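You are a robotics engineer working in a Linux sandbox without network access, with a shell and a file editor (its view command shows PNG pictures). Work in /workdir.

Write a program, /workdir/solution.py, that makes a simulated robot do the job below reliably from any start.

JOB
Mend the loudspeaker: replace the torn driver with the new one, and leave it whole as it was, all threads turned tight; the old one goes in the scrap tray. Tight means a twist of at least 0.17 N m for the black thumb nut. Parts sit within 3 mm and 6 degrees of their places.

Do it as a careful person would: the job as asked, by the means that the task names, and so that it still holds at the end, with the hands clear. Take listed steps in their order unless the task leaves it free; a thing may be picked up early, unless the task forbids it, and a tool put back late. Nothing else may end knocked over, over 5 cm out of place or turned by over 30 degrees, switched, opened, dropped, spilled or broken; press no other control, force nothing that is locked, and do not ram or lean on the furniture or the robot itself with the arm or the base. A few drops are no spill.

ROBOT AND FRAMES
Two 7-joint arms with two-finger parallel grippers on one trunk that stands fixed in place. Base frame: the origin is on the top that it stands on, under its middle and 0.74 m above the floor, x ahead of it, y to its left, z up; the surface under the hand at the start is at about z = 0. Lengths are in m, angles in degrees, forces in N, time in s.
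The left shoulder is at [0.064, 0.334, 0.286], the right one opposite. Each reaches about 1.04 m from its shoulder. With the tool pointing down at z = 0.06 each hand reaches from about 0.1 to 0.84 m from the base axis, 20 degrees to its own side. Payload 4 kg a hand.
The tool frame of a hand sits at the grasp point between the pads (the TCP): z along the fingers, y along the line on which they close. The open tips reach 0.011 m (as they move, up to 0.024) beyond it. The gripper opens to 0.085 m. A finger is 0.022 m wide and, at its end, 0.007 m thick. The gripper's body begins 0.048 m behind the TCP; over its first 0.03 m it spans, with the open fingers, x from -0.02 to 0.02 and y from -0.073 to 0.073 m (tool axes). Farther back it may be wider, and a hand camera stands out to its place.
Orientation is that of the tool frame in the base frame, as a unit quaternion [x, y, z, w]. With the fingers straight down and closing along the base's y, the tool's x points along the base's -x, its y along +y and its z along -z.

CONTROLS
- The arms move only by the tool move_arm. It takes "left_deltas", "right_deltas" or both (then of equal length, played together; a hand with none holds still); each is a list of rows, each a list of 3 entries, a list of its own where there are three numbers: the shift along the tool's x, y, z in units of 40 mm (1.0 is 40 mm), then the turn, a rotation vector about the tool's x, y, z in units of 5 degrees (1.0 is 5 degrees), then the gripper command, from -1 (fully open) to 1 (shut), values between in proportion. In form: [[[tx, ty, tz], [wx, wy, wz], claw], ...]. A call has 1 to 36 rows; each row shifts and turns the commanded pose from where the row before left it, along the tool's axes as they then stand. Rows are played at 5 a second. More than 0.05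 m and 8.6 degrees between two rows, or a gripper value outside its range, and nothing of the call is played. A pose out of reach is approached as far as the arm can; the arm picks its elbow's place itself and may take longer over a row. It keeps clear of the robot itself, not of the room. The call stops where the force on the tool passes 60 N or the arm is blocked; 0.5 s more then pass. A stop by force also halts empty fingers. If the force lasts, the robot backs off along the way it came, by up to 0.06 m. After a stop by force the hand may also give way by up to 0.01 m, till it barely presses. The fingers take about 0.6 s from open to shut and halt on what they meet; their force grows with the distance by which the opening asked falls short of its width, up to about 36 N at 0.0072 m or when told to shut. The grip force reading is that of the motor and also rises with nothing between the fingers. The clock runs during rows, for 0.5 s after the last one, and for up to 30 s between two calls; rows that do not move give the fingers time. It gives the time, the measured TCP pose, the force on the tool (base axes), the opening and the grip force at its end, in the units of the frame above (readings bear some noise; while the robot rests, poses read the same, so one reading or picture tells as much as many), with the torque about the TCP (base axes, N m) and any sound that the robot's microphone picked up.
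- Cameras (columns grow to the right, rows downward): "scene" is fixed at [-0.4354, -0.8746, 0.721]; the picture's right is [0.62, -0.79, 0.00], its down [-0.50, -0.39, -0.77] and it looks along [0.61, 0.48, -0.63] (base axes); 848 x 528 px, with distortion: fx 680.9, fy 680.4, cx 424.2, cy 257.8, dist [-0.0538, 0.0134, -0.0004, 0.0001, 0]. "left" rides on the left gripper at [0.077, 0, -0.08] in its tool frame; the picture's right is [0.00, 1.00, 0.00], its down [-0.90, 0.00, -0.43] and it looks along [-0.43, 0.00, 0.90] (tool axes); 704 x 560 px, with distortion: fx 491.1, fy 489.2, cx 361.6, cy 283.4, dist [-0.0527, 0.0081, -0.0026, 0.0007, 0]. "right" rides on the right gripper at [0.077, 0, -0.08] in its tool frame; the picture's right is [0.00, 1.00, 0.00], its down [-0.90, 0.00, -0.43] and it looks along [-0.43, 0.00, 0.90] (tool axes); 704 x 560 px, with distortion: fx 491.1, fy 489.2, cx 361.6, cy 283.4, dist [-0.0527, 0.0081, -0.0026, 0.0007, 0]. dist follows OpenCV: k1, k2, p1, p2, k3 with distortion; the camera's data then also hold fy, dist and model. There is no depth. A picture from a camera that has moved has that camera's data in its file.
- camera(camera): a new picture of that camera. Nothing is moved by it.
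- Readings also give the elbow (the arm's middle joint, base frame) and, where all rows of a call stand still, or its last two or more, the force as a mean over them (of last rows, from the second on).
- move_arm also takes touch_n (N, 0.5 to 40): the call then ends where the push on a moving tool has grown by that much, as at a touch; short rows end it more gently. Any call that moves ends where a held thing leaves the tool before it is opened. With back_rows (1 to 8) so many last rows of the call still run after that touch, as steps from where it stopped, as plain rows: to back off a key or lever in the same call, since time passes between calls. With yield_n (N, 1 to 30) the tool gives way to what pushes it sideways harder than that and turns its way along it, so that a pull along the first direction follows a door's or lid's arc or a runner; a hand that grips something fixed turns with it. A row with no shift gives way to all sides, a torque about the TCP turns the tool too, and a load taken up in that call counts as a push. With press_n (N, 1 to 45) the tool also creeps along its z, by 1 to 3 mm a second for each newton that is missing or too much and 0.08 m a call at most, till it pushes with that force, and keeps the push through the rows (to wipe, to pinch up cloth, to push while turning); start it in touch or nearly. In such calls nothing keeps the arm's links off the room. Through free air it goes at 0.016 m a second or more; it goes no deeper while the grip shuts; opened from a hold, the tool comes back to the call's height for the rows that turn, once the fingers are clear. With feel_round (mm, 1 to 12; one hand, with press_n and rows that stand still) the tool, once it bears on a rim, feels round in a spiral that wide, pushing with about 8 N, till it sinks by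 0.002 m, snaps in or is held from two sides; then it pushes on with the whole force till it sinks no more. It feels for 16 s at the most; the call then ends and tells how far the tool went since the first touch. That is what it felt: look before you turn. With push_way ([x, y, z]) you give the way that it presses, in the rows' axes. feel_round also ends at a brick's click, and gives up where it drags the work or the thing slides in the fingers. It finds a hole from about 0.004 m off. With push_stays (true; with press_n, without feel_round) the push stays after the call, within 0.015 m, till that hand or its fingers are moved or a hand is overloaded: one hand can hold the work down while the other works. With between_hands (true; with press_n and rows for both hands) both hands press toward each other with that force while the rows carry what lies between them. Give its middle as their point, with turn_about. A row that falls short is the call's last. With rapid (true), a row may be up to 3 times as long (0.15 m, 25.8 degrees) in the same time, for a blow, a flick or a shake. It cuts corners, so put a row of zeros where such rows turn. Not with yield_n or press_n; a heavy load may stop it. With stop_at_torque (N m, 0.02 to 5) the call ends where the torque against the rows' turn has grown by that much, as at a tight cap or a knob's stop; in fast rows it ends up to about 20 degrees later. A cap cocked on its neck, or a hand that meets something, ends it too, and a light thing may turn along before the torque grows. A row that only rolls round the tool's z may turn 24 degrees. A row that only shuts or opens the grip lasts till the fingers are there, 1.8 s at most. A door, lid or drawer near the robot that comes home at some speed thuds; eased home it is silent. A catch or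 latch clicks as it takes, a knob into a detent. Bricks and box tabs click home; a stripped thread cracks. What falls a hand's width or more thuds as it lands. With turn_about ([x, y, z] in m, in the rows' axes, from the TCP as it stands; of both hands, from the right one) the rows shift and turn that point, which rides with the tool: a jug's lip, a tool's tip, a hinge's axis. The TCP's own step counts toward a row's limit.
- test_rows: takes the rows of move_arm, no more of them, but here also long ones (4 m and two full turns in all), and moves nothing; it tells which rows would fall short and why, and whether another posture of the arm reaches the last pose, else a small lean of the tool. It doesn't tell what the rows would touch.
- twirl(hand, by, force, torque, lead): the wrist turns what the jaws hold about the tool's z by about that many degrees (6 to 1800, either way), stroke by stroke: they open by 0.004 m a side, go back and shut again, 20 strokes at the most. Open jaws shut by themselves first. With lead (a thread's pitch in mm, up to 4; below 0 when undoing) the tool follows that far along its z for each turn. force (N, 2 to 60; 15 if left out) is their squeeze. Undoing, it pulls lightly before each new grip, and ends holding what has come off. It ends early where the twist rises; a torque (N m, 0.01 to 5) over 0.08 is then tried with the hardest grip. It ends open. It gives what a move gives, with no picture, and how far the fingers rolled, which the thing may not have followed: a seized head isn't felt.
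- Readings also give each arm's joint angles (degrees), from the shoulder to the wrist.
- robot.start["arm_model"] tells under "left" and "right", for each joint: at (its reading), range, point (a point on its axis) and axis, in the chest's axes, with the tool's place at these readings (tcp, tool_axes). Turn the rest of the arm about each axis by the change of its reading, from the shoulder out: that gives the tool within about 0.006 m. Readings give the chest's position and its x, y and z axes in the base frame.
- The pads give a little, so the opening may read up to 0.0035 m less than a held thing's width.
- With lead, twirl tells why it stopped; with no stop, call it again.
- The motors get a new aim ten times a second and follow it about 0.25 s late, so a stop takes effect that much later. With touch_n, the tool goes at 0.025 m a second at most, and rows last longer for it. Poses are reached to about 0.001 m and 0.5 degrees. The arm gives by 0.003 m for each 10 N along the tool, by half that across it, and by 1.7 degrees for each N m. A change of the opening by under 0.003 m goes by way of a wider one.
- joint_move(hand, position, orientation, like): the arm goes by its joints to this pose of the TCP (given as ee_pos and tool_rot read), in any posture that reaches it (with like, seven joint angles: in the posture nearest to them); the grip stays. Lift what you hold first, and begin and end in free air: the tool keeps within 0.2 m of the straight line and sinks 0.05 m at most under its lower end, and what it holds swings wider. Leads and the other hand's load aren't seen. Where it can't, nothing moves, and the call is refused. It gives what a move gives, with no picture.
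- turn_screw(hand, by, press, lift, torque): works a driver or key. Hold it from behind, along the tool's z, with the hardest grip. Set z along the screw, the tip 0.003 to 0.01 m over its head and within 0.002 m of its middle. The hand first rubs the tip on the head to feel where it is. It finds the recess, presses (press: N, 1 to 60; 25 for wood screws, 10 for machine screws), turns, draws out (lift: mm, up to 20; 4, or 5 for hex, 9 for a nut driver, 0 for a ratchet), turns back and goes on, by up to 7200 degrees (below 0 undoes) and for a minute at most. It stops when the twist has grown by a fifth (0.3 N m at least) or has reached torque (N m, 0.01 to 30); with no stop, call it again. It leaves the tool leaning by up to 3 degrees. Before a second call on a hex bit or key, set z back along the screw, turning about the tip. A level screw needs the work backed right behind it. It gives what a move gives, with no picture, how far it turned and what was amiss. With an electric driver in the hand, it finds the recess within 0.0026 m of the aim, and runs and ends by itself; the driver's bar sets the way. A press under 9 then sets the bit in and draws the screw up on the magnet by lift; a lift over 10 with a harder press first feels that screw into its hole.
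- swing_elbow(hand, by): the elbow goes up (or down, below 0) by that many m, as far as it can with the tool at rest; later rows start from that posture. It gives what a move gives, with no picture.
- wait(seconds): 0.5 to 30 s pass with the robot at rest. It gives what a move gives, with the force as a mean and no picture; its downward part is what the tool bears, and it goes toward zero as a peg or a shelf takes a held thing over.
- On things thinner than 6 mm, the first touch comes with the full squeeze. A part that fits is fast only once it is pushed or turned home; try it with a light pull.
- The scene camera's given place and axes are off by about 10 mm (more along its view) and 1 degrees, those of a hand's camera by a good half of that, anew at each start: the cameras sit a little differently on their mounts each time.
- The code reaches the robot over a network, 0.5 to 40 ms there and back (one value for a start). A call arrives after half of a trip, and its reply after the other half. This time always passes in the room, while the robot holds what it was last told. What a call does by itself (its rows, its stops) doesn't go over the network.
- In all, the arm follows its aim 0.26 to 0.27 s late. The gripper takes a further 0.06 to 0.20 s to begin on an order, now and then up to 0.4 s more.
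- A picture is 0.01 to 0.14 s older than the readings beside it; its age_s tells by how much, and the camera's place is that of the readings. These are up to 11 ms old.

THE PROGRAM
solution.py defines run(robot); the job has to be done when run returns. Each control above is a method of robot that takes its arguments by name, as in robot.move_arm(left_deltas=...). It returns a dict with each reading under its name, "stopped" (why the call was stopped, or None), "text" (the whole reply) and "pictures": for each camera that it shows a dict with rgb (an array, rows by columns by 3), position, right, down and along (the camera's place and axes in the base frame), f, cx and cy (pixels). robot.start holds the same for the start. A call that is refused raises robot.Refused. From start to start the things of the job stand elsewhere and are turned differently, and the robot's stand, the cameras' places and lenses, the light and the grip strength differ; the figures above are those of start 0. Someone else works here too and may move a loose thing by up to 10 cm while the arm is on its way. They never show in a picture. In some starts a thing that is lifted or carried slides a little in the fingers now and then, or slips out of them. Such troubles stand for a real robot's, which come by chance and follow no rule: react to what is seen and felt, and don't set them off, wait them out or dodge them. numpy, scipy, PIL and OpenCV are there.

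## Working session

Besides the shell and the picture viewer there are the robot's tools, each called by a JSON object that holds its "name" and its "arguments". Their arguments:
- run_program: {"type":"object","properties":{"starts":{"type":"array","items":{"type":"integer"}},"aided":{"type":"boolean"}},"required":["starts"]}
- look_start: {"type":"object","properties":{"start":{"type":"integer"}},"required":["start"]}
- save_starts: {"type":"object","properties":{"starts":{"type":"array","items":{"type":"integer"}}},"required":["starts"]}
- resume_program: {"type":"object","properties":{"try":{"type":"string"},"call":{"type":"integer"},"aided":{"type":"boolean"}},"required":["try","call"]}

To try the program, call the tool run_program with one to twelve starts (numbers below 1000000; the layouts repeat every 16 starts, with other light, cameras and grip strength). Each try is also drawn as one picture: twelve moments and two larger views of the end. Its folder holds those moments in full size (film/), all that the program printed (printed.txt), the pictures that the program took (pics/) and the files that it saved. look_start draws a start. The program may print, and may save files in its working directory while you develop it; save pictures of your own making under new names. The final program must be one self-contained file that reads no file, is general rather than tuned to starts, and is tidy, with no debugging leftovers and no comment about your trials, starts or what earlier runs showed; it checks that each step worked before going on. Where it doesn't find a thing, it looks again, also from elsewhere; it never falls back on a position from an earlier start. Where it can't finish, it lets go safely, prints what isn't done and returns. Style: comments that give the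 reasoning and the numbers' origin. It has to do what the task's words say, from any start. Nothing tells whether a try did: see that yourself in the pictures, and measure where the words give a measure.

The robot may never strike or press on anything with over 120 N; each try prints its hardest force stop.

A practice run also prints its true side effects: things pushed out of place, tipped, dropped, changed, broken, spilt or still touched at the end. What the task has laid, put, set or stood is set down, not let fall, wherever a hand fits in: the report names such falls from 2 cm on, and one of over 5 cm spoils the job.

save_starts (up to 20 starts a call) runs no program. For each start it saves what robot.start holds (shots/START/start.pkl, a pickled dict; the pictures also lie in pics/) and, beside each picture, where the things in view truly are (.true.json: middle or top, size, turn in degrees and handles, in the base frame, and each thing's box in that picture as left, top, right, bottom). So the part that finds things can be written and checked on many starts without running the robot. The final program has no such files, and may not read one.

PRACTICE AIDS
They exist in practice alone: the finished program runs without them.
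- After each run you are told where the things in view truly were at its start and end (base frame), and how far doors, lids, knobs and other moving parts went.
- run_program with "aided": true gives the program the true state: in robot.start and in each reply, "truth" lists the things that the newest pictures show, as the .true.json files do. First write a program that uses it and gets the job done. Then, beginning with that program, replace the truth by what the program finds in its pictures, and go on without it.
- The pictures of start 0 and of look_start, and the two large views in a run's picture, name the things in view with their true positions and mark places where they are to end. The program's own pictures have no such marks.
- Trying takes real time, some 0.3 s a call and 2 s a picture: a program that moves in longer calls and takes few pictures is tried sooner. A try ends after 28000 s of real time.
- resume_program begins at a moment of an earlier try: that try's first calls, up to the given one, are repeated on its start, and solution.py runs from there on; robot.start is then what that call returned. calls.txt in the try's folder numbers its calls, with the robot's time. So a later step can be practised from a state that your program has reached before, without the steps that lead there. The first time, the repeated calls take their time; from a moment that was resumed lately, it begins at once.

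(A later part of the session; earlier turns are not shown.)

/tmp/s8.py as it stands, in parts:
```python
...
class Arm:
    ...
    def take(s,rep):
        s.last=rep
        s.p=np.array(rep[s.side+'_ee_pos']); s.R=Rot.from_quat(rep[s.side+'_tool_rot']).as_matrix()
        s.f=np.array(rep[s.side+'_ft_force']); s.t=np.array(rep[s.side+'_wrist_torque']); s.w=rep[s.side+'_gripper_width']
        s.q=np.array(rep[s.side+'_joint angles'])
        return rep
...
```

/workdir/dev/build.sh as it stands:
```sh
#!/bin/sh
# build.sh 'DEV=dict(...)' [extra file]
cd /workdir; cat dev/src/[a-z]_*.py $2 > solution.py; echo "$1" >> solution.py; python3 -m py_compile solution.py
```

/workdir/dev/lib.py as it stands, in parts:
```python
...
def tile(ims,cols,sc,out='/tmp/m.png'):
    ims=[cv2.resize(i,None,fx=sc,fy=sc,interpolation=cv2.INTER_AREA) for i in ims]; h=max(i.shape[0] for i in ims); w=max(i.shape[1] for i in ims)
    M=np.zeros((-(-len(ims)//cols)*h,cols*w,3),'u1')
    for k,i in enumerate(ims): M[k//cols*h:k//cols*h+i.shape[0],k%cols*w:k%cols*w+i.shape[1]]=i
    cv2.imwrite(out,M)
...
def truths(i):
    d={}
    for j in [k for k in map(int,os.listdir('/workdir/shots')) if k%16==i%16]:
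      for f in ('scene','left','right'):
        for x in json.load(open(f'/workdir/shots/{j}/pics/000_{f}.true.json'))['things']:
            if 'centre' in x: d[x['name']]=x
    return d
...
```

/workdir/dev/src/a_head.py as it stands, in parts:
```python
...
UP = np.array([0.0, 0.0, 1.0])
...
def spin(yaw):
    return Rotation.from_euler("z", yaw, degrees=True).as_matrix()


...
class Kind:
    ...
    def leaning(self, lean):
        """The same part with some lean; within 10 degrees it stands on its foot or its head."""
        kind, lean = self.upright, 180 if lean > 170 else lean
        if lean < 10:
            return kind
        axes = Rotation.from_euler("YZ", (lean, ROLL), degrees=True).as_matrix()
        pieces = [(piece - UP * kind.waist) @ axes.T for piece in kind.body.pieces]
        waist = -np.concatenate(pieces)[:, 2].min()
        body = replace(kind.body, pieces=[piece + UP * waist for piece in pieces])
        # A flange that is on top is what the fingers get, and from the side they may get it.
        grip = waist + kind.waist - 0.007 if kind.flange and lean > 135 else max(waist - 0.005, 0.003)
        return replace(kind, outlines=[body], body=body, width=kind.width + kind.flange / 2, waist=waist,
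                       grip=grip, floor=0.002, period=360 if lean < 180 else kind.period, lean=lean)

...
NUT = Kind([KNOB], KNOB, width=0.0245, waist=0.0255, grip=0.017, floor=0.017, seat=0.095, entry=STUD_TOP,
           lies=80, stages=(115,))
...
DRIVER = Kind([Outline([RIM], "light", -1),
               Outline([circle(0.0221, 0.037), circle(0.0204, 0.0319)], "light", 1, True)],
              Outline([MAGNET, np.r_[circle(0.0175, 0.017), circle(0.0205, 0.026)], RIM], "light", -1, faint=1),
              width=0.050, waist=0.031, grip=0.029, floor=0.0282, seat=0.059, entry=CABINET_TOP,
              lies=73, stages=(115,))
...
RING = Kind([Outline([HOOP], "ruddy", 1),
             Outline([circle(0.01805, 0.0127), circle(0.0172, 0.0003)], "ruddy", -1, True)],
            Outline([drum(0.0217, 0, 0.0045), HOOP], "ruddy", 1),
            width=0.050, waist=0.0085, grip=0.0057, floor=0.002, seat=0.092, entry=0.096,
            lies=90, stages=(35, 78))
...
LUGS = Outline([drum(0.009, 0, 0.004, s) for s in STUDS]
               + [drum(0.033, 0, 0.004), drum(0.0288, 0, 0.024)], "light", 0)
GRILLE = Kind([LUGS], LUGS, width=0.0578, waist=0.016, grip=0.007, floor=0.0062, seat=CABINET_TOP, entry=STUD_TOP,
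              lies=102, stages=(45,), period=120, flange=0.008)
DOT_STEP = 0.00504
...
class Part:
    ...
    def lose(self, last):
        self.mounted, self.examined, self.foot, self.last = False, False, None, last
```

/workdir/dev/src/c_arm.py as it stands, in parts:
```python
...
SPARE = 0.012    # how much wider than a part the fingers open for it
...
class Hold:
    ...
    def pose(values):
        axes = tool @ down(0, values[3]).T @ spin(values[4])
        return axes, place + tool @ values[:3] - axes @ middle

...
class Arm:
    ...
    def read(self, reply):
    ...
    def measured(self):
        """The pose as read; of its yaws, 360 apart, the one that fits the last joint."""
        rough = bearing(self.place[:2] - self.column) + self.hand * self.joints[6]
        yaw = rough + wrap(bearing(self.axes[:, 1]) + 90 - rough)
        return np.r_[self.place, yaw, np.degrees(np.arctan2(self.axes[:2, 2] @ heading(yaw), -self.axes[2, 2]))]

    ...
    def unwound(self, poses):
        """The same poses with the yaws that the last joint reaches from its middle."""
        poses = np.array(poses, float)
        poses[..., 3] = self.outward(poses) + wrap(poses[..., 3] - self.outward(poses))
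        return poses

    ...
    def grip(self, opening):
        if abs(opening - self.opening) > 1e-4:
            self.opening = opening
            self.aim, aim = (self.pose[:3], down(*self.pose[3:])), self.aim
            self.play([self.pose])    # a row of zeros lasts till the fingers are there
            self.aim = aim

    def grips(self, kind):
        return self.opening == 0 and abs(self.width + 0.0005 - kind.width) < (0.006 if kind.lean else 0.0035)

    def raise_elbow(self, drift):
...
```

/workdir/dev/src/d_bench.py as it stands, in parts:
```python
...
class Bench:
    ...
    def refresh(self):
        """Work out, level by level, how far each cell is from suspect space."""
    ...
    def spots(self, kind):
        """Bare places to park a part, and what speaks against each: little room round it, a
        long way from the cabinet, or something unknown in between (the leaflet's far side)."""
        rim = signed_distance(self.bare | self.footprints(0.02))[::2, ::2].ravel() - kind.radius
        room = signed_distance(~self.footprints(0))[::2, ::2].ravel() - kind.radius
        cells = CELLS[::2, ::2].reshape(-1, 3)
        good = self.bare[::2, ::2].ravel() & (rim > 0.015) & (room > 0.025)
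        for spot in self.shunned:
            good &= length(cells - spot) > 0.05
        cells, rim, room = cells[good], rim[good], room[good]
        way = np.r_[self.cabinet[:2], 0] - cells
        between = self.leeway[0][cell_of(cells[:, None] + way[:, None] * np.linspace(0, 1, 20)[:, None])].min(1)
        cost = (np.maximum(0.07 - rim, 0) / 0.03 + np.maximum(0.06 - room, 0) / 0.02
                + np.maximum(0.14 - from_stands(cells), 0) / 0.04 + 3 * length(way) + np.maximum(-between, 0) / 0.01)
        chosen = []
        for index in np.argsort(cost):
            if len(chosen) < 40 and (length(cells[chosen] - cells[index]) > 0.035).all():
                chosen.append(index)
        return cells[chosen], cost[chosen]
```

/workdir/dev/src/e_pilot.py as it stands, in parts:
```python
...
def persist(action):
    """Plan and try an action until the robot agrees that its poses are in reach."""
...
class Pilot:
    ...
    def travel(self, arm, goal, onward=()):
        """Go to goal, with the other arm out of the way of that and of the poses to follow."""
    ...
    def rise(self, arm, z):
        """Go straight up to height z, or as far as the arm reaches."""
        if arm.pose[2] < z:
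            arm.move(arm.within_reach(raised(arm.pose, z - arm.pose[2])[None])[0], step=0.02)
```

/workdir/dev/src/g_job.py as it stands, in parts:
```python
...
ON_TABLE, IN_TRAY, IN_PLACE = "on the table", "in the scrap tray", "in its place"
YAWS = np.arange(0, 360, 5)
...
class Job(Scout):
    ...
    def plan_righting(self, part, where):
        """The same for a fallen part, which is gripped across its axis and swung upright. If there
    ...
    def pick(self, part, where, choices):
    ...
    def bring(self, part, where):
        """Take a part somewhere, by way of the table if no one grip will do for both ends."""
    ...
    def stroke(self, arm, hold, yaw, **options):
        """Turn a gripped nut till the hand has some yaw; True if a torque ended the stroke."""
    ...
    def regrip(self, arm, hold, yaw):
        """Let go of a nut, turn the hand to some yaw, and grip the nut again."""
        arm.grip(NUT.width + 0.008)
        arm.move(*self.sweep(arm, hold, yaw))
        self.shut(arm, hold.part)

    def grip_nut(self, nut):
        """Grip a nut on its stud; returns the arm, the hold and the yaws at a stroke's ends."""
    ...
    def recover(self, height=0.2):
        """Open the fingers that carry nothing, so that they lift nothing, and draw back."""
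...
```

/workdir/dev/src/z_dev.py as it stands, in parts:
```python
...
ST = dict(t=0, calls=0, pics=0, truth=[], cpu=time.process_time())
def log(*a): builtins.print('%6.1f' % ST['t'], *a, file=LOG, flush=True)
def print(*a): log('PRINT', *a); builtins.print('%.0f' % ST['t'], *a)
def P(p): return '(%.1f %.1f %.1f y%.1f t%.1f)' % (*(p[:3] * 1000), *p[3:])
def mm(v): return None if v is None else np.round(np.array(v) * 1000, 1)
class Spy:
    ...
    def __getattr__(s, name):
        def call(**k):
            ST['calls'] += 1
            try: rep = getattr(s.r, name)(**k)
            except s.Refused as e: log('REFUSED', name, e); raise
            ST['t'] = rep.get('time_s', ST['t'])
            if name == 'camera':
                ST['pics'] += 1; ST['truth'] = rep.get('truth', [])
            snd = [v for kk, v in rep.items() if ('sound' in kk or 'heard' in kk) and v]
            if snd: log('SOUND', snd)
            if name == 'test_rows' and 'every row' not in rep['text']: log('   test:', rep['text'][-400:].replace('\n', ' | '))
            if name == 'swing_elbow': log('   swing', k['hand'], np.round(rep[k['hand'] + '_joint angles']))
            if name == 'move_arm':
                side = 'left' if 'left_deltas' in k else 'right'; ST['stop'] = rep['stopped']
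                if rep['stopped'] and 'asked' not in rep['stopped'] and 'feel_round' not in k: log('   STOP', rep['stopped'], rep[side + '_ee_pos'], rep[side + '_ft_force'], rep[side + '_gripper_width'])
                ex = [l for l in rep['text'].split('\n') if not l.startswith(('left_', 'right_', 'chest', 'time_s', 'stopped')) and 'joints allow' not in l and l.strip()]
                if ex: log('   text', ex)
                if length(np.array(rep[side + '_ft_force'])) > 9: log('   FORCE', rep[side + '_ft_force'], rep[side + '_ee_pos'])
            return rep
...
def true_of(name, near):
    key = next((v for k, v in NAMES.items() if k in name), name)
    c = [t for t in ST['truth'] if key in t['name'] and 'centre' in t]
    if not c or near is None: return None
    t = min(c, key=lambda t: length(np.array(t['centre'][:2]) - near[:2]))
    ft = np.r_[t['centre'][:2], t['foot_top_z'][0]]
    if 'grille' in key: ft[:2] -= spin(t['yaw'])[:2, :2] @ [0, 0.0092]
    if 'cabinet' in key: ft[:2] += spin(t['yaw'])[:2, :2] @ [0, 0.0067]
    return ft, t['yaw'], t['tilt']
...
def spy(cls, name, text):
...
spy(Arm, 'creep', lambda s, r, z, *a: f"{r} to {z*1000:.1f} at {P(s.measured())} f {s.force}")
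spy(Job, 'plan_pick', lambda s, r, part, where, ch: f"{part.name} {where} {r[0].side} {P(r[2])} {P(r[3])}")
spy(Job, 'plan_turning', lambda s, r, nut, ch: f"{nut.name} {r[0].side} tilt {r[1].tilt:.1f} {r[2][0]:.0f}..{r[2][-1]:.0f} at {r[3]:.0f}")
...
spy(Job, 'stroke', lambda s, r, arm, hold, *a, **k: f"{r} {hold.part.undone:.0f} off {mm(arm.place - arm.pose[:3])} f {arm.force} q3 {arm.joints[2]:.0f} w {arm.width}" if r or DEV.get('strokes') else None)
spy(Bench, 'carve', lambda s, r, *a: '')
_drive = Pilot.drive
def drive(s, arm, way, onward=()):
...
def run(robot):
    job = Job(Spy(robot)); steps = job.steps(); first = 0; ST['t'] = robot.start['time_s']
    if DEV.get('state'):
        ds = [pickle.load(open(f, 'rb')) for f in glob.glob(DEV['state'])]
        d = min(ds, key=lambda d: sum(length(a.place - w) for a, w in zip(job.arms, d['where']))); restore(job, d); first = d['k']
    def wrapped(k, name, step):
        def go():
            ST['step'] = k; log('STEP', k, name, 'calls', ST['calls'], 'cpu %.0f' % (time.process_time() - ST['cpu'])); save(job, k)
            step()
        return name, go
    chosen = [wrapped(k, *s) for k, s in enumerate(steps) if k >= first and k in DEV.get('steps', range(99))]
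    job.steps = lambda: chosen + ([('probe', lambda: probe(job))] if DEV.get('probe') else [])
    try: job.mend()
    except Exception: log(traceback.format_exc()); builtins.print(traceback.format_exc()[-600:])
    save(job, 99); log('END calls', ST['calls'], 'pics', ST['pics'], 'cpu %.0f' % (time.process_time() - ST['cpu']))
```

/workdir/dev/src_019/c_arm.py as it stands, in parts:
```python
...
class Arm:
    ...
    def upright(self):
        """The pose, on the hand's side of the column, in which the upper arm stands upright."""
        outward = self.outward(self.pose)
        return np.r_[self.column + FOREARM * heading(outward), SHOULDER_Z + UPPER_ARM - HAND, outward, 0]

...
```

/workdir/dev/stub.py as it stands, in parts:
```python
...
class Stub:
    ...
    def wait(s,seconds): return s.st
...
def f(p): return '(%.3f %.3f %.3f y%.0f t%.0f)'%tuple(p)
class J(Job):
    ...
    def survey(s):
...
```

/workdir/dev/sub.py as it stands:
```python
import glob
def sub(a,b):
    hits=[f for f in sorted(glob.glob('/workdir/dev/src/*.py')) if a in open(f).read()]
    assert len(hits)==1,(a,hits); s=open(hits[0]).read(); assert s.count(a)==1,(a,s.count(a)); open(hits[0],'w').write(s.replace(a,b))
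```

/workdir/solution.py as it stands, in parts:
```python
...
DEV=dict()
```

```bash
cd /workdir; sed -i 's/drum(0.033, 0, 0.004)/drum(0.0363, 0, 0.004)/; s/period=120, flange=0.008/period=120, flange=0.0148/' dev/src/a_head.py; python3 dev/gri.py 020_166 grille 910 1060
```

```text
917.0 ['0.71*', '0.46', '0.46', '0.41', '0.41'] 1.3s
921.3 ['0.76*', '0.53', '0.45', '0.45', '0.45'] 1.3s
925.4 ['0.68*', '0.40', '0.39', '0.38', '0.35'] 1.0s
929.5 ['0.57*', '0.39', '0.37'] 0.6s
963.5 examine True [ 0.67 -0.29  0.  ] (array([ 672.5 , -290.63,    0.  ]), 306, 180) ([0.678, -0.299, 0.012], 37.0, 180) 9.1s
968.5 ['0.79', '0.69', '0.67', '0.65', '0.64'] 1.4s
1007.2 examine False [ 0.67 -0.44  0.  ] False ([0.678, -0.299, 0.012], 37.0, 180) 8.2s
1046.2 examine False [ 0.62 -0.49  0.  ] False ([0.678, -0.299, 0.012], 37.0, 180) 8.5s
1054.5 ['0.67', '0.62', '0.54', '0.49', '0.47'] 1.0s
```

View /tmp/m.png

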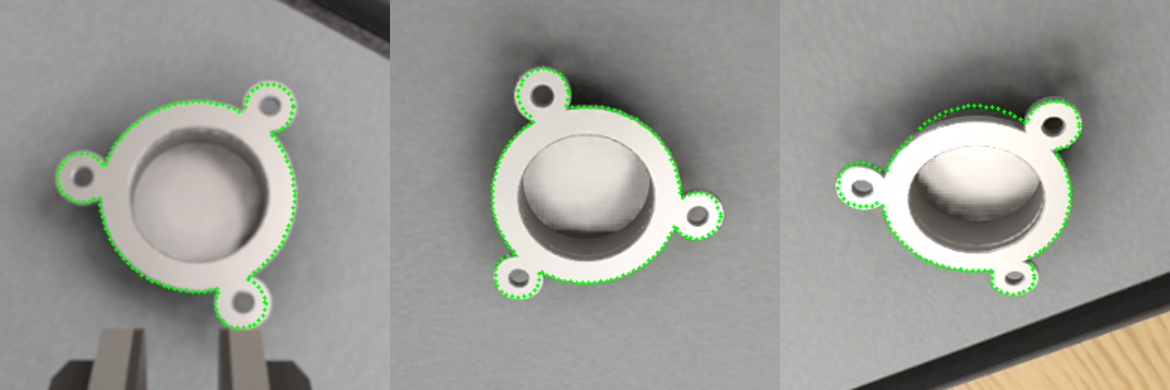

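```bash
cd /workdir; cat > /tmp/e.py <<'EOF'
exec(open('dev/sub.py').read())
sub('width=kind.width + kind.flange / 2,','width=kind.width + kind.flange,')
sub('''        return self.opening == 0 and abs(self.width + 0.0005 - kind.width) < (0.006 if kind.lean else 0.0035)
''','''        return self.opening == 0 and kind.upright.width - 0.004 < self.width < kind.width + 0.003
''')
sub('lies=102, stages=(45,)','lies=110, stages=(45, 66)')
sub('''    chosen = [wrapped(k, *s) for k, s in enumerate(steps) if k >= first and k in DEV.get('steps', range(99))]
''','''    chosen = []
    for k, s in enumerate(steps):
        if k >= first and k in DEV.get('steps', range(99)):
            chosen += [wrapped(k, *s)] + [('extra %d' % k, partial(f, job)) for f in DEV.get('after', {}).get(k, [])]
''')
sub('''            ST['calls'] += 1
''','''            ST['calls'] += 1
            if ST['t'] > DEV.get('limit', 4500): raise RuntimeError('dev time limit')
''')
sub('''    if 'grille' in key: ft[:2] -= spin(t['yaw'])[:2, :2] @ [0, 0.0092]
''','''    if 'grille' in key: ft[:2] -= spin(t['yaw'])[:2, :2] @ [0, 0.0092 * np.cos(np.radians(t['tilt']))]
''')
sub('''f"{part.name} {where} {r[0].side} {P(r[2])} {P(r[3])}")''','''f"{part.name} {where} {r[0].side} {P(r[2])} {P(r[3])} lean {part.kind.lean:.0f}->{r[5].lean:.0f}")''')
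sub('''spy(Bench, 'carve', lambda s, r, *a: '')
''','''spy(Job, 'shut', lambda s, r, arm, part: f"{part.name} w {arm.width}" if part.kind.lean else None)
''')
EOF
python3 /tmp/e.py
cat > dev/p5.py <<'EOF'
def tosser(name):
    done = []
    def toss(job):
        part = getattr(job.bench, name); rng = ST.setdefault('rng', np.random.default_rng(int(job.robot.start['pictures']['scene']['f'] * 1000)))
        if not done:
            done.append(1); log('TOSS', name); ST['step'] = 99; ST.setdefault('dropped', set()).update([(99, part.name)])
            arm = job.pick(part, ON_TABLE, [(a, t) for a in job.arms for t in (-30, -36)])
            def go():
                feet, cost = job.bench.spots(GRILLE); feet, cost = feet[:15], cost[:15]; yaws = YAWS[::3]
                for tilt in (rng.choice([66, 78, 84]), 66, 54):
                    poses = arm.unwound(np.c_[np.repeat(feet, len(yaws), 0) + UP * 0.07, np.tile(yaws, len(feet)), np.full(len(feet) * len(yaws), tilt)])
                    c = job.cost(arm, poses, arm.width) + 2 * np.repeat(cost, len(yaws))
                    if c.min() < 30: break
                job.travel(arm, poses[c.argmin()])
            persist(go)
            log('INJECT DROP', part.name, 'lean', arm.pose[4] - arm.hold.tilt, mm(arm.place))
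            arm.grip(arm.width + 0.025); arm.hold = None; part.last = arm.place; job.recover()
        job.bring(part, ON_TABLE)
    return toss
def recheck(job):
    for nut in job.bench.nuts[:2]:
        arm, hold, low, high = job.grip_nut(nut)
        if arm.pose[3] - low < 16: job.regrip(arm, hold, high)
        out = []; y0 = arm.measured()[3]
        for k in range(6):
            job.robot.camera(camera=arm.side); t = true_of('nut', nut.foot)
            rs = []
            for _ in range(8): arm.read(job.robot.wait(seconds=0.5)); rs.append(arm.torque)
            out.append('%.1f:%.3f:%s' % (y0 - arm.measured()[3], np.mean(rs), t and t[1]))
            job.stroke(arm, hold, arm.pose[3] - 2)
        log('RECHECK', nut.name, ' '.join(out))
        arm.grip(NUT.width + SPARE); job.rise(arm, arm.pose[2] + 0.035)
EOF
sh dev/build.sh 'DEV=dict(after={4:[tosser("grille"),tosser("grille")],5:[tosser("ring"),tosser("ring")],12:[recheck]},limit=4500)' dev/p5.py
cat > /tmp/t4.py <<'EOF'
import sys; sys.argv=['x','0']
exec(open('/workdir/dev/stub.py').read())
for i,pos in ((9,(0.22,-0.08)),(9,(0.3,-0.5)),(6,(0.6725,-0.29))):
  for kind,lean,yaw in ((NUT,180,0),(NUT,80,21),(DRIVER,73,55),(DRIVER,180,0),(GRILLE,180,66),(GRILLE,110,20),(GRILLE,110,140),(GRILLE,20,20),(RING,180,0),(RING,90,30),(RING,20,30)):
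    r=Stub(i); j=J(r); r.job=j; j.T=truths(i); j.layout=i; j.normal=45; j.survey(); b=j.bench
    p={NUT:b.nuts[0],DRIVER:b.new,GRILLE:b.grille,RING:b.ring}[kind]; p.lose(None); p.kind=kind.leaning(lean); p.foot=np.r_[pos,0]; p.yaw=yaw; b.refresh(); o=[]
    for p.shifts in (0,):
        try: t=time.time(); arm,h,take,put,foot,end=j.plan_righting(p,ON_TABLE); o.append(f'{arm.side} t{take[4]:.0f} -> {f(put)} lean {end.lean} {time.time()-t:.0f}s')
        except NoWay as e: o.append('none')
    print(i,pos,p.name,lean,yaw,o)
EOF
timeout 550 python3 /tmp/t4.py
```

```text
9 (0.22, -0.08) nut 1 180 0 ['right t-6 -> (0.241 0.001 0.026 y60 t-6) lean 180 4s']
9 (0.22, -0.08) nut 1 80 21 ['right t6 -> (0.361 -0.558 0.031 y-120 t6) lean 80 2s']
9 (0.22, -0.08) the new driver 73 55 ['right t-30 -> (0.362 -0.571 0.044 y-100 t43) lean 0 1s']
9 (0.22, -0.08) the new driver 180 0 ['right t-6 -> (0.220 0.041 0.023 y60 t-6) lean 180 4s']
9 (0.22, -0.08) the grille 180 66 ['right t-24 -> (0.224 0.084 0.030 y40 t-24) lean 180 2s']
9 (0.22, -0.08) the grille 110 20 ['right t12 -> (0.222 0.076 0.048 y-60 t-32) lean 66 4s']
9 (0.22, -0.08) the grille 110 140 ['right t24 -> (0.219 0.081 0.050 y120 t-20) lean 66 5s']
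9 (0.22, -0.08) the grille 20 20 ['right t6 -> (0.222 0.081 0.025 y20 t-14) lean 0 1s']
9 (0.22, -0.08) the spacer ring 180 0 ['right t-6 -> (0.361 -0.560 0.023 y-40 t-6) lean 180 3s']
9 (0.22, -0.08) the spacer ring 90 30 ['right t-6 -> (0.362 -0.559 0.040 y20 t-6) lean 90 3s']
9 (0.22, -0.08) the spacer ring 20 30 ['right t6 -> (0.362 -0.562 0.023 y-40 t-14) lean 0 1s']
9 (0.3, -0.5) nut 1 180 0 ['right t-6 -> (0.221 -0.039 0.026 y60 t-6) lean 180 3s']
9 (0.3, -0.5) nut 1 80 21 ['right t-36 -> (0.382 -0.548 0.041 y-100 t44) lean 0 1s']
9 (0.3, -0.5) the new driver 73 55 ['right t36 -> (0.201 -0.093 0.046 y80 t-37) lean 0 1s']
9 (0.3, -0.5) the new driver 180 0 ['right t-12 -> (0.199 -0.102 0.024 y60 t-12) lean 180 3s']
9 (0.3, -0.5) the grille 180 66 ['right t-24 -> (0.203 0.025 0.030 y60 t-24) lean 180 2s']
9 (0.3, -0.5) the grille 110 20 ['right t-36 -> (0.201 0.021 0.050 y40 t8) lean 66 3s']
9 (0.3, -0.5) the grille 110 140 ['none']
9 (0.3, -0.5) the grille 20 20 ['right t-12 -> (0.220 0.080 0.025 y0 t8) lean 0 1s']
9 (0.3, -0.5) the spacer ring 180 0 ['right t-12 -> (0.199 -0.102 0.024 y60 t-12) lean 180 2s']
9 (0.3, -0.5) the spacer ring 90 30 ['right t-24 -> (0.223 -0.005 0.034 y120 t31) lean 35 2s']
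9 (0.3, -0.5) the spacer ring 20 30 ['right t12 -> (0.201 -0.059 0.024 y60 t-8) lean 0 1s']
6 (0.6725, -0.29) nut 1 180 0 ['right t-6 -> (0.481 -0.300 0.026 y0 t-6) lean 180 3s']
6 (0.6725, -0.29) nut 1 80 21 ['right t18 -> (0.376 -0.546 0.030 y60 t18) lean 80 1s']
6 (0.6725, -0.29) the new driver 73 55 ['right t-12 -> (0.502 -0.296 0.040 y60 t-12) lean 73 1s']
6 (0.6725, -0.29) the new driver 180 0 ['right t36 -> (0.528 -0.430 0.036 y-140 t-29) lean 115 3s']
6 (0.6725, -0.29) the grille 180 66 ['right t48 -> (0.547 -0.328 0.046 y60 t-22) lean 110 1s']
6 (0.6725, -0.29) the grille 110 20 ['right t18 -> (0.521 -0.296 0.039 y-100 t18) lean 110 1s']
6 (0.6725, -0.29) the grille 110 140 ['right t12 -> (0.524 -0.301 0.048 y-20 t-32) lean 66 2s']
6 (0.6725, -0.29) the grille 20 20 ['right t12 -> (0.516 -0.304 0.023 y40 t32) lean 0 0s']
6 (0.6725, -0.29) the spacer ring 180 0 ['right t-12 -> (0.498 -0.300 0.024 y-0 t-12) lean 180 3s']
6 (0.6725, -0.29) the spacer ring 90 30 ['right t-6 -> (0.501 -0.298 0.040 y60 t-6) lean 90 1s']
6 (0.6725, -0.29) the spacer ring 20 30 ['right t-6 -> (0.507 -0.300 0.022 y-0 t-26) lean 0 0s']
```

{"name": "run_program", "arguments": {"starts": [176,178,180,181,182,183,186,187,189,190], "aided": true}}

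```text
start 176: the program ran to its end; ended at 4501 s after 1704 calls; force stops 0; side effects: none; picture: runs/021_start176/film.png
truly, at the start (base frame, m): loudspeaker cabinet middle [0.023, -0.55, 0.051], turned -91.0 degrees; new driver middle [0.156, -0.381, 0.019], turned -56.0 degrees; round grille middle [0.038, -0.551, 0.097], turned -91.0 degrees; black thumb nut middle [0.074, -0.551, 0.104], turned -91.0 degrees; black thumb nut middle [0.007, -0.588, 0.104], turned -91.0 degrees; black thumb nut middle [0.008, -0.512, 0.104], turned -91.0 degrees; scrap tray top [0.184, -0.562, 0.004], turned 98.0 degrees; loudspeaker leaflet middle [0.4, -0.416, 0.133], turned -97.0 degrees; scrap tray middle [0.184, -0.562, 0.013], turned 98.0 degrees; camera bracket middle [0.275, 0.18, 0.045], turned -90.0 degrees
truly, at the end (base frame, m): loudspeaker cabinet middle [0.025, -0.548, 0.051], turned -86.0 degrees; new driver middle [0.156, -0.381, 0.019], turned -56.0 degrees; red spacer ring middle [0.032, -0.547, 0.099], turned -86.0 degrees; round grille middle [0.281, -0.756, 0.012], turned -57.0 degrees; black thumb nut middle [0.041, -0.719, 0.015], turned -23.0 degrees; black thumb nut middle [0.06, -0.798, 0.015], turned -104.0 degrees; black thumb nut middle [0.138, -0.716, 0.015], turned 120.0 degrees; torn driver middle [0.032, -0.547, 0.078], turned -86.0 degrees; scrap tray top [0.184, -0.562, 0.004], turned 98.0 degrees; scrap tray middle [0.184, -0.562, 0.013], turned 98.0 degrees; loudspeaker leaflet middle [0.4, -0.416, 0.133], turned -97.0 degrees; camera bracket middle [0.275, 0.18, 0.045], turned -90.0 degrees; orange finger middle [0.19, 0.195, 0.037], turned -90.0 degrees; orange finger middle [0.19, 0.265, 0.037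], turned -90.0 degrees; slotted parts holder middle [0.275, 0.22, 0.012], turned -90.0 degrees; wrist camera middle [0.14, 0.1, 0.014], turned -90.0 degrees
1241 Trying to extra 4: the fingers shut to 0.000 on the grille
2351 Trying to extra 4: the grille is not to be seen
3995 Trying to extra 4: the grille is not to be seen
y[:sure][first:first + stage])
    ~~~~~~~~^^^^^^^^^^^^^^^^^^^^^^^^^^^^^^^^^^
  File "solution.py", line 897, in move
    self.play(self.steps(corners, step) + [corners[-1]] * 2)
    ~~~~~~~~~^^^^^^^^^^^^^^^^^^^^^^^^^^^^^^^^^^^^^^^^^^^^^^^
  File "solution.py", line 863, in play
    reply = self.robot.move_arm(**{self.side + "_deltas": self.rows(chunk, 8.55)}, **options)
  File "solution.py", line 2166, in call
    if ST['t'] > DEV.get('limit', 4500): raise RuntimeError('dev time limit')
                                         ^^^^^^^^^^^^^^^^^^^^^^^^^^^^^^^^^^^^
RuntimeError: dev time limit

start 178: the program ran to its end; ended at 4501 s after 1811 calls; force stops 0; side effects: source grille is still touched; picture: runs/021_start178/film.png
truly, at the start (base frame, m): loudspeaker cabinet middle [0.197, -0.237, 0.051], turned -74.0 degrees; new driver middle [0.164, -0.465, 0.019], turned -129.0 degrees; round grille middle [0.212, -0.233, 0.097], turned -74.0 degrees; black thumb nut middle [0.246, -0.223, 0.104], turned -74.0 degrees; black thumb nut middle [0.193, -0.278, 0.104], turned -74.0 degrees; black thumb nut middle [0.172, -0.205, 0.104], turned -74.0 degrees; scrap tray top [0.419, -0.443, 0.004], turned 0.0 degrees; loudspeaker leaflet middle [0.501, -0.176, 0.133], turned -39.0 degrees; scrap tray middle [0.419, -0.443, 0.013], turned 0.0 degrees
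truly, at the end (base frame, m): loudspeaker cabinet middle [0.197, -0.236, 0.051], turned -73.0 degrees; new driver middle [0.164, -0.465, 0.019], turned -129.0 degrees; red spacer ring middle [0.204, -0.234, 0.099], turned -73.0 degrees; round grille middle [0.618, -0.454, 0.047], turned -103.0 degrees; black thumb nut middle [0.36, -0.3, 0.015], turned -23.0 degrees; black thumb nut middle [0.24, 0.04, 0.015], turned -26.0 degrees; black thumb nut middle [0.22, -0.039, 0.015], turned -46.0 degrees; torn driver middle [0.204, -0.235, 0.078], turned -73.0 degrees; scrap tray top [0.418, -0.443, 0.004], turned 0.0 degrees; scrap tray middle [0.418, -0.443, 0.013], turned 0.0 degrees; loudspeaker leaflet middle [0.501, -0.176, 0.133], turned -39.0 degrees
2392 Trying to extra 4: it left the fingers
2994 Trying to extra 4: the fingers shut to 0.000 on the grille
3408 Trying to extra 4: the left hand touches something
d):
           ~~~~~~~~~~~~^^^^^^^^^^^
  File "solution.py", line 1834, in take_up
    self.look(arm)
    ~~~~~~~~~^^^^^
  File "solution.py", line 2200, in new
    r = old(s, *a, **k)
  File "solution.py", line 1365, in look
    picture = Picture(self.robot.camera(camera=arm.side)["pictures"][arm.side], arm.mount)
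                      ~~~~~~~~~~~~~~~~~^^^^^^^^^^^^^^^^^
  File "solution.py", line 2166, in call
    if ST['t'] > DEV.get('limit', 4500): raise RuntimeError('dev time limit')
                                         ^^^^^^^^^^^^^^^^^^^^^^^^^^^^^^^^^^^^
RuntimeError: dev time limit

start 180: the program ran to its end; ended at 4500 s after 1826 calls; force stops 0; side effects: none; picture: runs/021_start180/film.png
truly, at the start (base frame, m): loudspeaker cabinet middle [0.221, -0.246, 0.051], turned -114.0 degrees; new driver middle [0.187, -0.437, 0.019], turned 138.0 degrees; round grille middle [0.236, -0.252, 0.097], turned -114.0 degrees; black thumb nut middle [0.268, -0.266, 0.104], turned -114.0 degrees; black thumb nut middle [0.192, -0.274, 0.104], turned -114.0 degrees; black thumb nut middle [0.223, -0.205, 0.104], turned -114.0 degrees; scrap tray top [0.383, -0.4, 0.004], turned 143.0 degrees; loudspeaker leaflet middle [0.471, -0.185, 0.133], turned -46.0 degrees; scrap tray middle [0.383, -0.4, 0.013], turned 143.0 degrees
truly, at the end (base frame, m): loudspeaker cabinet middle [0.221, -0.245, 0.051], turned -114.0 degrees; new driver middle [0.187, -0.437, 0.019], turned 138.0 degrees; red spacer ring middle [0.227, -0.248, 0.099], turned -114.0 degrees; round grille middle [0.567, -0.488, 0.012], turned 138.0 degrees; black thumb nut middle [0.2, -0.018, 0.015], turned 44.0 degrees; black thumb nut middle [0.1, -0.16, 0.015], turned 173.0 degrees; black thumb nut middle [0.22, 0.06, 0.015], turned 55.0 degrees; torn driver middle [0.227, -0.248, 0.078], turned -114.0 degrees; scrap tray top [0.383, -0.4, 0.004], turned 143.0 degrees; scrap tray middle [0.383, -0.4, 0.013], turned 143.0 degrees; loudspeaker leaflet middle [0.471,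 -0.185, 0.133], turned -46.0 degrees
1125 Trying to extra 4: it left the fingers
1651 Trying to extra 4: it left the fingers
1907 Trying to extra 4: the fingers shut to 0.000 on the grille
2283 Trying to extra 4: it left the fingers
2528 Trying to extra 4: it left the fingers
4447 Trying to extra 4: the grille is not to be seen
y[:sure][first:first + stage])
    ~~~~~~~~^^^^^^^^^^^^^^^^^^^^^^^^^^^^^^^^^^
  File "solution.py", line 897, in move
    self.play(self.steps(corners, step) + [corners[-1]] * 2)
    ~~~~~~~~~^^^^^^^^^^^^^^^^^^^^^^^^^^^^^^^^^^^^^^^^^^^^^^^
  File "solution.py", line 863, in play
    reply = self.robot.move_arm(**{self.side + "_deltas": self.rows(chunk, 8.55)}, **options)
  File "solution.py", line 2166, in call
    if ST['t'] > DEV.get('limit', 4500): raise RuntimeError('dev time limit')
                                         ^^^^^^^^^^^^^^^^^^^^^^^^^^^^^^^^^^^^
RuntimeError: dev time limit

start 181: the program ran to its end; ended at 2841 s after 1211 calls; force stops 0; side effects: none; picture: runs/021_start181/film.png
truly, at the start (base frame, m): loudspeaker cabinet middle [0.161, 0.154, 0.051], turned 77.0 degrees; new driver middle [0.016, 0.11, 0.019], turned -139.0 degrees; round grille middle [0.146, 0.157, 0.097], turned 77.0 degrees; black thumb nut middle [0.111, 0.165, 0.104], turned 77.0 degrees; black thumb nut middle [0.184, 0.187, 0.104], turned 77.0 degrees; black thumb nut middle [0.167, 0.113, 0.104], turned 77.0 degrees; scrap tray top [0.223, 0.416, 0.004], turned -60.0 degrees; scrap tray middle [0.223, 0.416, 0.013], turned -60.0 degrees
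truly, at the end (base frame, m): loudspeaker cabinet middle [0.161, 0.154, 0.051], turned 77.0 degrees; new driver middle [0.016, 0.11, 0.019], turned -139.0 degrees; red spacer ring middle [0.154, 0.155, 0.099], turned 77.0 degrees; round grille middle [-0.099, -0.245, 0.012], turned 74.0 degrees; black thumb nut middle [0.219, -0.02, 0.015], turned -55.0 degrees; black thumb nut middle [0.179, 0.02, 0.015], turned -124.0 degrees; black thumb nut middle [0.219, -0.08, 0.015], turned -169.0 degrees; torn driver middle [0.154, 0.155, 0.078], turned 77.0 degrees; scrap tray top [0.223, 0.416, 0.004], turned -60.0 degrees; scrap tray middle [0.223, 0.416, 0.013], turned -60.0 degrees
1590 Trying to extra 4: the grille does not stand up
2111 Trying to extra 4: it left the fingers
2300 Trying to extra 4: it left the fingers
2720 Trying to extra 4: no arm gets there
2720 Trying to extra 4: no arm gets there
2720 Trying to extra 4: no arm gets there
2720 Not done: extra 4; put the spacer ring on the table; extra 5; extra 5; put the torn driver in the scrap tray; put the new driver in its place; put the spacer ring in its place; put the grille in its place; screw on nut 1; screw on nut 2; screw on nut 3; extra 12

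start 182: the program ran to its end; ended at 2521 s after 1058 calls; force stops 0; side effects: none; picture: runs/021_start182/film.png
truly, at the start (base frame, m): loudspeaker cabinet middle [0.209, -0.282, 0.051], turned -52.0 degrees; new driver middle [0.23, -0.502, 0.019], turned -67.0 degrees; round grille middle [0.221, -0.273, 0.097], turned -52.0 degrees; black thumb nut middle [0.249, -0.251, 0.104], turned -52.0 degrees; black thumb nut middle [0.221, -0.322, 0.104], turned -52.0 degrees; black thumb nut middle [0.173, -0.262, 0.104], turned -52.0 degrees; scrap tray top [0.382, -0.382, 0.004], turned -45.0 degrees; loudspeaker leaflet middle [0.341, -0.016, 0.133], turned -44.0 degrees; scrap tray middle [0.382, -0.382, 0.013], turned -45.0 degrees
truly, at the end (base frame, m): loudspeaker cabinet middle [0.209, -0.282, 0.051], turned -51.0 degrees; new driver middle [0.23, -0.502, 0.019], turned -67.0 degrees; red spacer ring middle [0.214, -0.278, 0.099], turned -51.0 degrees; round grille middle [0.555, -0.269, 0.012], turned 159.0 degrees; black thumb nut middle [0.18, -0.12, 0.015], turned -16.0 degrees; black thumb nut middle [0.019, -0.16, 0.015], turned 38.0 degrees; black thumb nut middle [0.1, -0.16, 0.015], turned -51.0 degrees; torn driver middle [0.214, -0.278, 0.078], turned -51.0 degrees; scrap tray top [0.382, -0.382, 0.004], turned -45.0 degrees; loudspeaker leaflet middle [0.341, -0.016, 0.133], turned -44.0 degrees; scrap tray middle [0.382, -0.382, 0.013], turned -45.0 degrees
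1461 Trying to extra 4: the grille does not stand up
1980 Trying to extra 4: the grille does not stand up
2508 Trying to extra 4: the grille does not stand up
2508 Not done: extra 4; extra 4; put the spacer ring on the table; extra 5; extra 5; put the torn driver in the scrap tray; put the new driver in its place; put the spacer ring in its place; put the grille in its place; screw on nut 1; screw on nut 2; screw on nut 3; extra 12

start 183: the program ran to its end; ended at 1570 s after 701 calls; force stops 0; side effects: none; picture: runs/021_start183/film.png
truly, at the start (base frame, m): loudspeaker cabinet middle [0.228, -0.359, 0.051], turned -61.0 degrees; new driver middle [0.335, -0.569, 0.019], turned 21.0 degrees; round grille middle [0.242, -0.351, 0.097], turned -61.0 degrees; black thumb nut middle [0.273, -0.334, 0.104], turned -61.0 degrees; black thumb nut middle [0.234, -0.399, 0.104], turned -61.0 degrees; black thumb nut middle [0.197, -0.333, 0.104], turned -61.0 degrees; scrap tray top [0.453, -0.452, 0.004], turned -45.0 degrees; loudspeaker leaflet middle [0.405, -0.11, 0.133], turned -34.0 degrees; scrap tray middle [0.453, -0.452, 0.013], turned -45.0 degrees
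truly, at the end (base frame, m): loudspeaker cabinet middle [0.227, -0.36, 0.051], turned -57.0 degrees; new driver middle [0.335, -0.569, 0.019], turned 21.0 degrees; red spacer ring middle [0.233, -0.356, 0.099], turned -56.0 degrees; round grille middle [0.708, -0.387, 0.012], turned 99.0 degrees; black thumb nut middle [0.422, -0.599, 0.015], turned 6.0 degrees; black thumb nut middle [0.382, -0.319, 0.015], turned -89.0 degrees; black thumb nut middle [0.2, -0.199, 0.015], turned -48.0 degrees; torn driver middle [0.233, -0.356, 0.078], turned -56.0 degrees; scrap tray top [0.453, -0.452, 0.004], turned -45.0 degrees; loudspeaker leaflet middle [0.273, -0.002, 0.133], turned -26.0 degrees; scrap tray middle [0.453, -0.452, 0.013], turned -45.0 degrees
993 Trying to extra 4: the right arm fell short
1217 Trying to extra 4: it left the fingers
1469 Trying to extra 4: the right arm fell short
1519 Trying to extra 4: the right arm fell short
1524 Trying to extra 4: the right arm fell short
1524 Not done: extra 4; put the spacer ring on the table; extra 5; extra 5; put the torn driver in the scrap tray; put the new driver in its place; put the spacer ring in its place; put the grille in its place; screw on nut 1; screw on nut 2; screw on nut 3; extra 12
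1527 Trying to take the hands away: the right arm fell short
1565 Trying to take the hands away: it left the fingers

start 186: the program ran to its end; ended at 2279 s after 953 calls; force stops 0; side effects: none; picture: runs/021_start186/film.png
truly, at the start (base frame, m): loudspeaker cabinet middle [0.218, -0.225, 0.051], turned -103.0 degrees; new driver middle [0.268, -0.507, 0.019], turned 34.0 degrees; round grille middle [0.233, -0.228, 0.097], turned -103.0 degrees; black thumb nut middle [0.267, -0.236, 0.104], turned -103.0 degrees; black thumb nut middle [0.194, -0.258, 0.104], turned -103.0 degrees; black thumb nut middle [0.212, -0.184, 0.104], turned -103.0 degrees; scrap tray top [0.453, -0.453, 0.004], turned -45.0 degrees; loudspeaker leaflet middle [0.499, -0.185, 0.133], turned -46.0 degrees; scrap tray middle [0.453, -0.453, 0.013], turned -45.0 degrees
truly, at the end (base frame, m): loudspeaker cabinet middle [0.218, -0.225, 0.051], turned -103.0 degrees; new driver middle [0.268, -0.507, 0.019], turned 34.0 degrees; red spacer ring middle [0.225, -0.226, 0.099], turned -103.0 degrees; round grille middle [0.139, 0.16, 0.012], turned -8.0 degrees; black thumb nut middle [0.221, -0.06, 0.015], turned -99.0 degrees; black thumb nut middle [0.32, 0.059, 0.015], turned 122.0 degrees; black thumb nut middle [0.24, 0.02, 0.015], turned 33.0 degrees; torn driver middle [0.225, -0.226, 0.078], turned -103.0 degrees; scrap tray top [0.453, -0.453, 0.004], turned -45.0 degrees; loudspeaker leaflet middle [0.499, -0.185, 0.133], turned -45.0 degrees; camera bracket middle [-0.145, 0.251, 0.045], turned -45.0 degrees; wrist camera middle [-0.184, 0.099, 0.014], turned -45.0 degrees; orange finger middle [-0.216, 0.202, 0.037], turned -45.0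 degrees
995 Trying to extra 4: the fingers shut to 0.000 on the grille
1210 Trying to extra 4: stopped in row 20 (right hand): the arm was blocked (forearm on something outside); the commanded pose is now the measured one
1770 Trying to extra 4: the grille does not stand up
2224 Trying to extra 4: stopped in row 2 (left hand): the arm was blocked (upper arm on something outside); the commanded pose is now the measured one
2225 Trying to extra 4: stopped in row 3 (left hand): the arm was blocked; the commanded pose is now the measured one
2226 Trying to extra 4: stopped in row 3 (left hand): the arm was blocked (upper arm on something outside); the commanded pose is now the measured one
2227 Trying to extra 4: stopped in row 3 (left hand): the arm was blocked (upper arm on something outside); the commanded pose is now the measured one
2228 Trying to extra 4: stopped in row 3 (left hand): the arm was blocked (upper arm on something outside); the commanded pose is now the measured one
2228 Not done: extra 4; extra 4; put the spacer ring on the table; extra 5; extra 5; put the torn driver in the scrap tray; put the new driver in its place; put the spacer ring in its place; put the grille in its place; screw on nut 1; screw on nut 2; screw on nut 3; extra 12
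2279 Trying to take the hands away: stopped in row 6 (left hand): the arm was blocked (upper arm on something outside); the commanded pose is now the measured one

start 187: the program ran to its end; ended at 2642 s after 1125 calls; force stops 0; side effects: none; picture: runs/021_start187/film.png
truly, at the start (base frame, m): loudspeaker cabinet middle [0.096, -0.167, 0.051], turned 144.0 degrees; new driver middle [0.168, 0.041, 0.019], turned 89.0 degrees; round grille middle [0.087, -0.18, 0.097], turned 144.0 degrees; black thumb nut middle [0.066, -0.208, 0.104], turned 144.0 degrees; black thumb nut middle [0.074, -0.132, 0.104], turned 144.0 degrees; black thumb nut middle [0.136, -0.177, 0.104], turned 144.0 degrees; scrap tray top [0.126, 0.169, 0.004], turned 37.0 degrees
truly, at the end (base frame, m): loudspeaker cabinet middle [0.095, -0.168, 0.051], turned 146.0 degrees; new driver middle [0.168, 0.041, 0.019], turned 89.0 degrees; red spacer ring middle [0.09, -0.175, 0.099], turned 146.0 degrees; round grille middle [-0.134, -0.575, 0.012], turned 128.0 degrees; black thumb nut middle [0.22, -0.078, 0.015], turned 31.0 degrees; black thumb nut middle [0.22, -0.021, 0.015], turned -93.0 degrees; black thumb nut middle [0.22, -0.259, 0.015], turned -139.0 degrees; torn driver middle [0.091, -0.174, 0.078], turned 145.0 degrees; camera bracket middle [-0.025, -0.73, 0.045], turned 90.0 degrees; wrist camera middle [0.11, -0.65, 0.014], turned 90.0 degrees; orange finger middle [0.06, -0.745, 0.037], turned 90.0 degrees; slotted parts holder middle [-0.025, -0.77, 0.012], turned 90.0 degrees; green circuit card middle [-0.024, -0.805, 0.031], turned 90.0 degrees; orange finger middle [0.06, -0.815, 0.037], turned 90.0 degrees; rubber fingertip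 middle [0.14, -0.75, 0.012], turned 90.0 degrees; red end stop middle [0.22, -0.62, 0.007], turned 90.0 degrees
283 Trying to take off nut 1: the fingers shut to 0.000 on nut 1
1599 Trying to extra 4: it left the fingers
2490 Trying to extra 4: the grille does not stand up
2598 Trying to extra 4: the fingers met something beside the grille
2618 Trying to extra 4: the fingers met something beside the grille
2638 Trying to extra 4: the fingers met something beside the grille
2638 Not done: extra 4; extra 4; put the spacer ring on the table; extra 5; extra 5; put the torn driver in the scrap tray; put the new driver in its place; put the spacer ring in its place; put the grille in its place; screw on nut 1; screw on nut 2; screw on nut 3; extra 12

start 189: the program ran to its end; ended at 4526 s after 3630 calls; force stops 0; side effects: none; picture: runs/021_start189/film.png
truly, at the start (base frame, m): loudspeaker cabinet middle [0.277, -0.279, 0.051], turned 5.0 degrees; new driver middle [0.226, -0.473, 0.019], turned -1.0 degrees; round grille middle [0.275, -0.263, 0.097], turned 5.0 degrees; black thumb nut middle [0.273, -0.228, 0.104], turned 5.0 degrees; black thumb nut middle [0.316, -0.291, 0.104], turned 5.0 degrees; black thumb nut middle [0.24, -0.297, 0.104], turned 5.0 degrees; scrap tray top [0.453, -0.452, 0.004], turned -45.0 degrees; loudspeaker leaflet middle [0.499, -0.134, 0.133], turned -30.0 degrees; scrap tray middle [0.453, -0.452, 0.013], turned -45.0 degrees
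truly, at the end (base frame, m): loudspeaker cabinet middle [0.276, -0.279, 0.051], turned 4.0 degrees; new driver middle [0.226, -0.473, 0.019], turned -1.0 degrees; red spacer ring middle [0.276, -0.272, 0.099], turned 4.0 degrees; round grille middle [0.603, -0.404, 0.012], turned 155.0 degrees; black thumb nut middle [0.2, -0.059, 0.015], turned 153.0 degrees; black thumb nut middle [0.199, 0.02, 0.015], turned 95.0 degrees; black thumb nut middle [0.141, -0.16, 0.015], turned 59.0 degrees; torn driver middle [0.276, -0.272, 0.078], turned 4.0 degrees; scrap tray top [0.453, -0.452, 0.004], turned -45.0 degrees; scrap tray middle [0.453, -0.452, 0.013], turned -45.0 degrees; loudspeaker leaflet middle [0.499, -0.134, 0.133], turned -30.0 degrees
913 Trying to extra 4: stopped in row 12 (left hand): the arm was blocked; the commanded pose is now the measured one
938 Trying to extra 4: the left arm fell short
978 Trying to extra 4: the left arm fell short
3146 Trying to extra 4: no arm gets there
4321 Trying to extra 4: no arm gets there
^^^^^
  File "solution.py", line 2258, in drive
    return _drive(s, arm, way, onward)
  File "solution.py", line 2200, in new
    r = old(s, *a, **k)
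  File "solution.py", line 1268, in drive
    short = arm.first_short([pose for pose, _ in rows])
  File "solution.py", line 855, in first_short
    reply = self.robot.test_rows(**{self.side + "_deltas": self.rows(poses)})
  File "solution.py", line 2166, in call
    if ST['t'] > DEV.get('limit', 4500): raise RuntimeError('dev time limit')
                                         ^^^^^^^^^^^^^^^^^^^^^^^^^^^^^^^^^^^^
RuntimeError: dev time limit

start 190: the program ran to its end; ended at 4506 s after 1621 calls; force stops 0; side effects: none; picture: runs/021_start190/film.png
truly, at the start (base frame, m): loudspeaker cabinet middle [0.251, -0.267, 0.051], turned 0.0 degrees; new driver middle [0.308, -0.566, 0.019], turned 108.0 degrees; round grille middle [0.251, -0.251, 0.097], turned 0.0 degrees; black thumb nut middle [0.251, -0.216, 0.104], turned 0.0 degrees; black thumb nut middle [0.289, -0.282, 0.104], turned 0.0 degrees; black thumb nut middle [0.213, -0.282, 0.104], turned 0.0 degrees; scrap tray top [0.39, -0.419, 0.004], turned -57.0 degrees; loudspeaker leaflet middle [0.499, -0.113, 0.133], turned -60.0 degrees; scrap tray middle [0.39, -0.419, 0.013], turned -57.0 degrees
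truly, at the end (base frame, m): loudspeaker cabinet middle [0.251, -0.267, 0.051], turned 0.0 degrees; new driver middle [0.308, -0.566, 0.019], turned 108.0 degrees; red spacer ring middle [0.251, -0.26, 0.099], turned 0.0 degrees; round grille middle [0.609, -0.478, 0.012], turned 0.0 degrees; black thumb nut middle [0.22, 0.019, 0.015], turned 120.0 degrees; black thumb nut middle [0.2, -0.06, 0.015], turned 93.0 degrees; black thumb nut middle [0.261, -0.101, 0.015], turned 144.0 degrees; torn driver middle [0.251, -0.26, 0.078], turned 0.0 degrees; scrap tray top [0.39, -0.418, 0.004], turned -57.0 degrees; loudspeaker leaflet middle [0.496, -0.115, 0.133], turned -60.0 degrees; scrap tray middle [0.39, -0.418, 0.013], turned -57.0 degrees
906 Trying to put the grille on the table: it left the fingers
986 Trying to extra 4: stopped in row 21 (left hand): the arm was blocked (upper arm on something outside); the commanded pose is now the measured one
2574 Trying to extra 4: the grille is not to be seen
3896 Trying to extra 4: the grille is not to be seen
y[:sure][first:first + stage])
    ~~~~~~~~^^^^^^^^^^^^^^^^^^^^^^^^^^^^^^^^^^
  File "solution.py", line 897, in move
    self.play(self.steps(corners, step) + [corners[-1]] * 2)
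    ~~~~~~~~~^^^^^^^^^^^^^^^^^^^^^^^^^^^^^^^^^^^^^^^^^^^^^^^
  File "solution.py", line 863, in play
    reply = self.robot.move_arm(**{self.side + "_deltas": self.rows(chunk, 8.55)}, **options)
  File "solution.py", line 2166, in call
    if ST['t'] > DEV.get('limit', 4500): raise RuntimeError('dev time limit')
                                         ^^^^^^^^^^^^^^^^^^^^^^^^^^^^^^^^^^^^
RuntimeError: dev time limit
```

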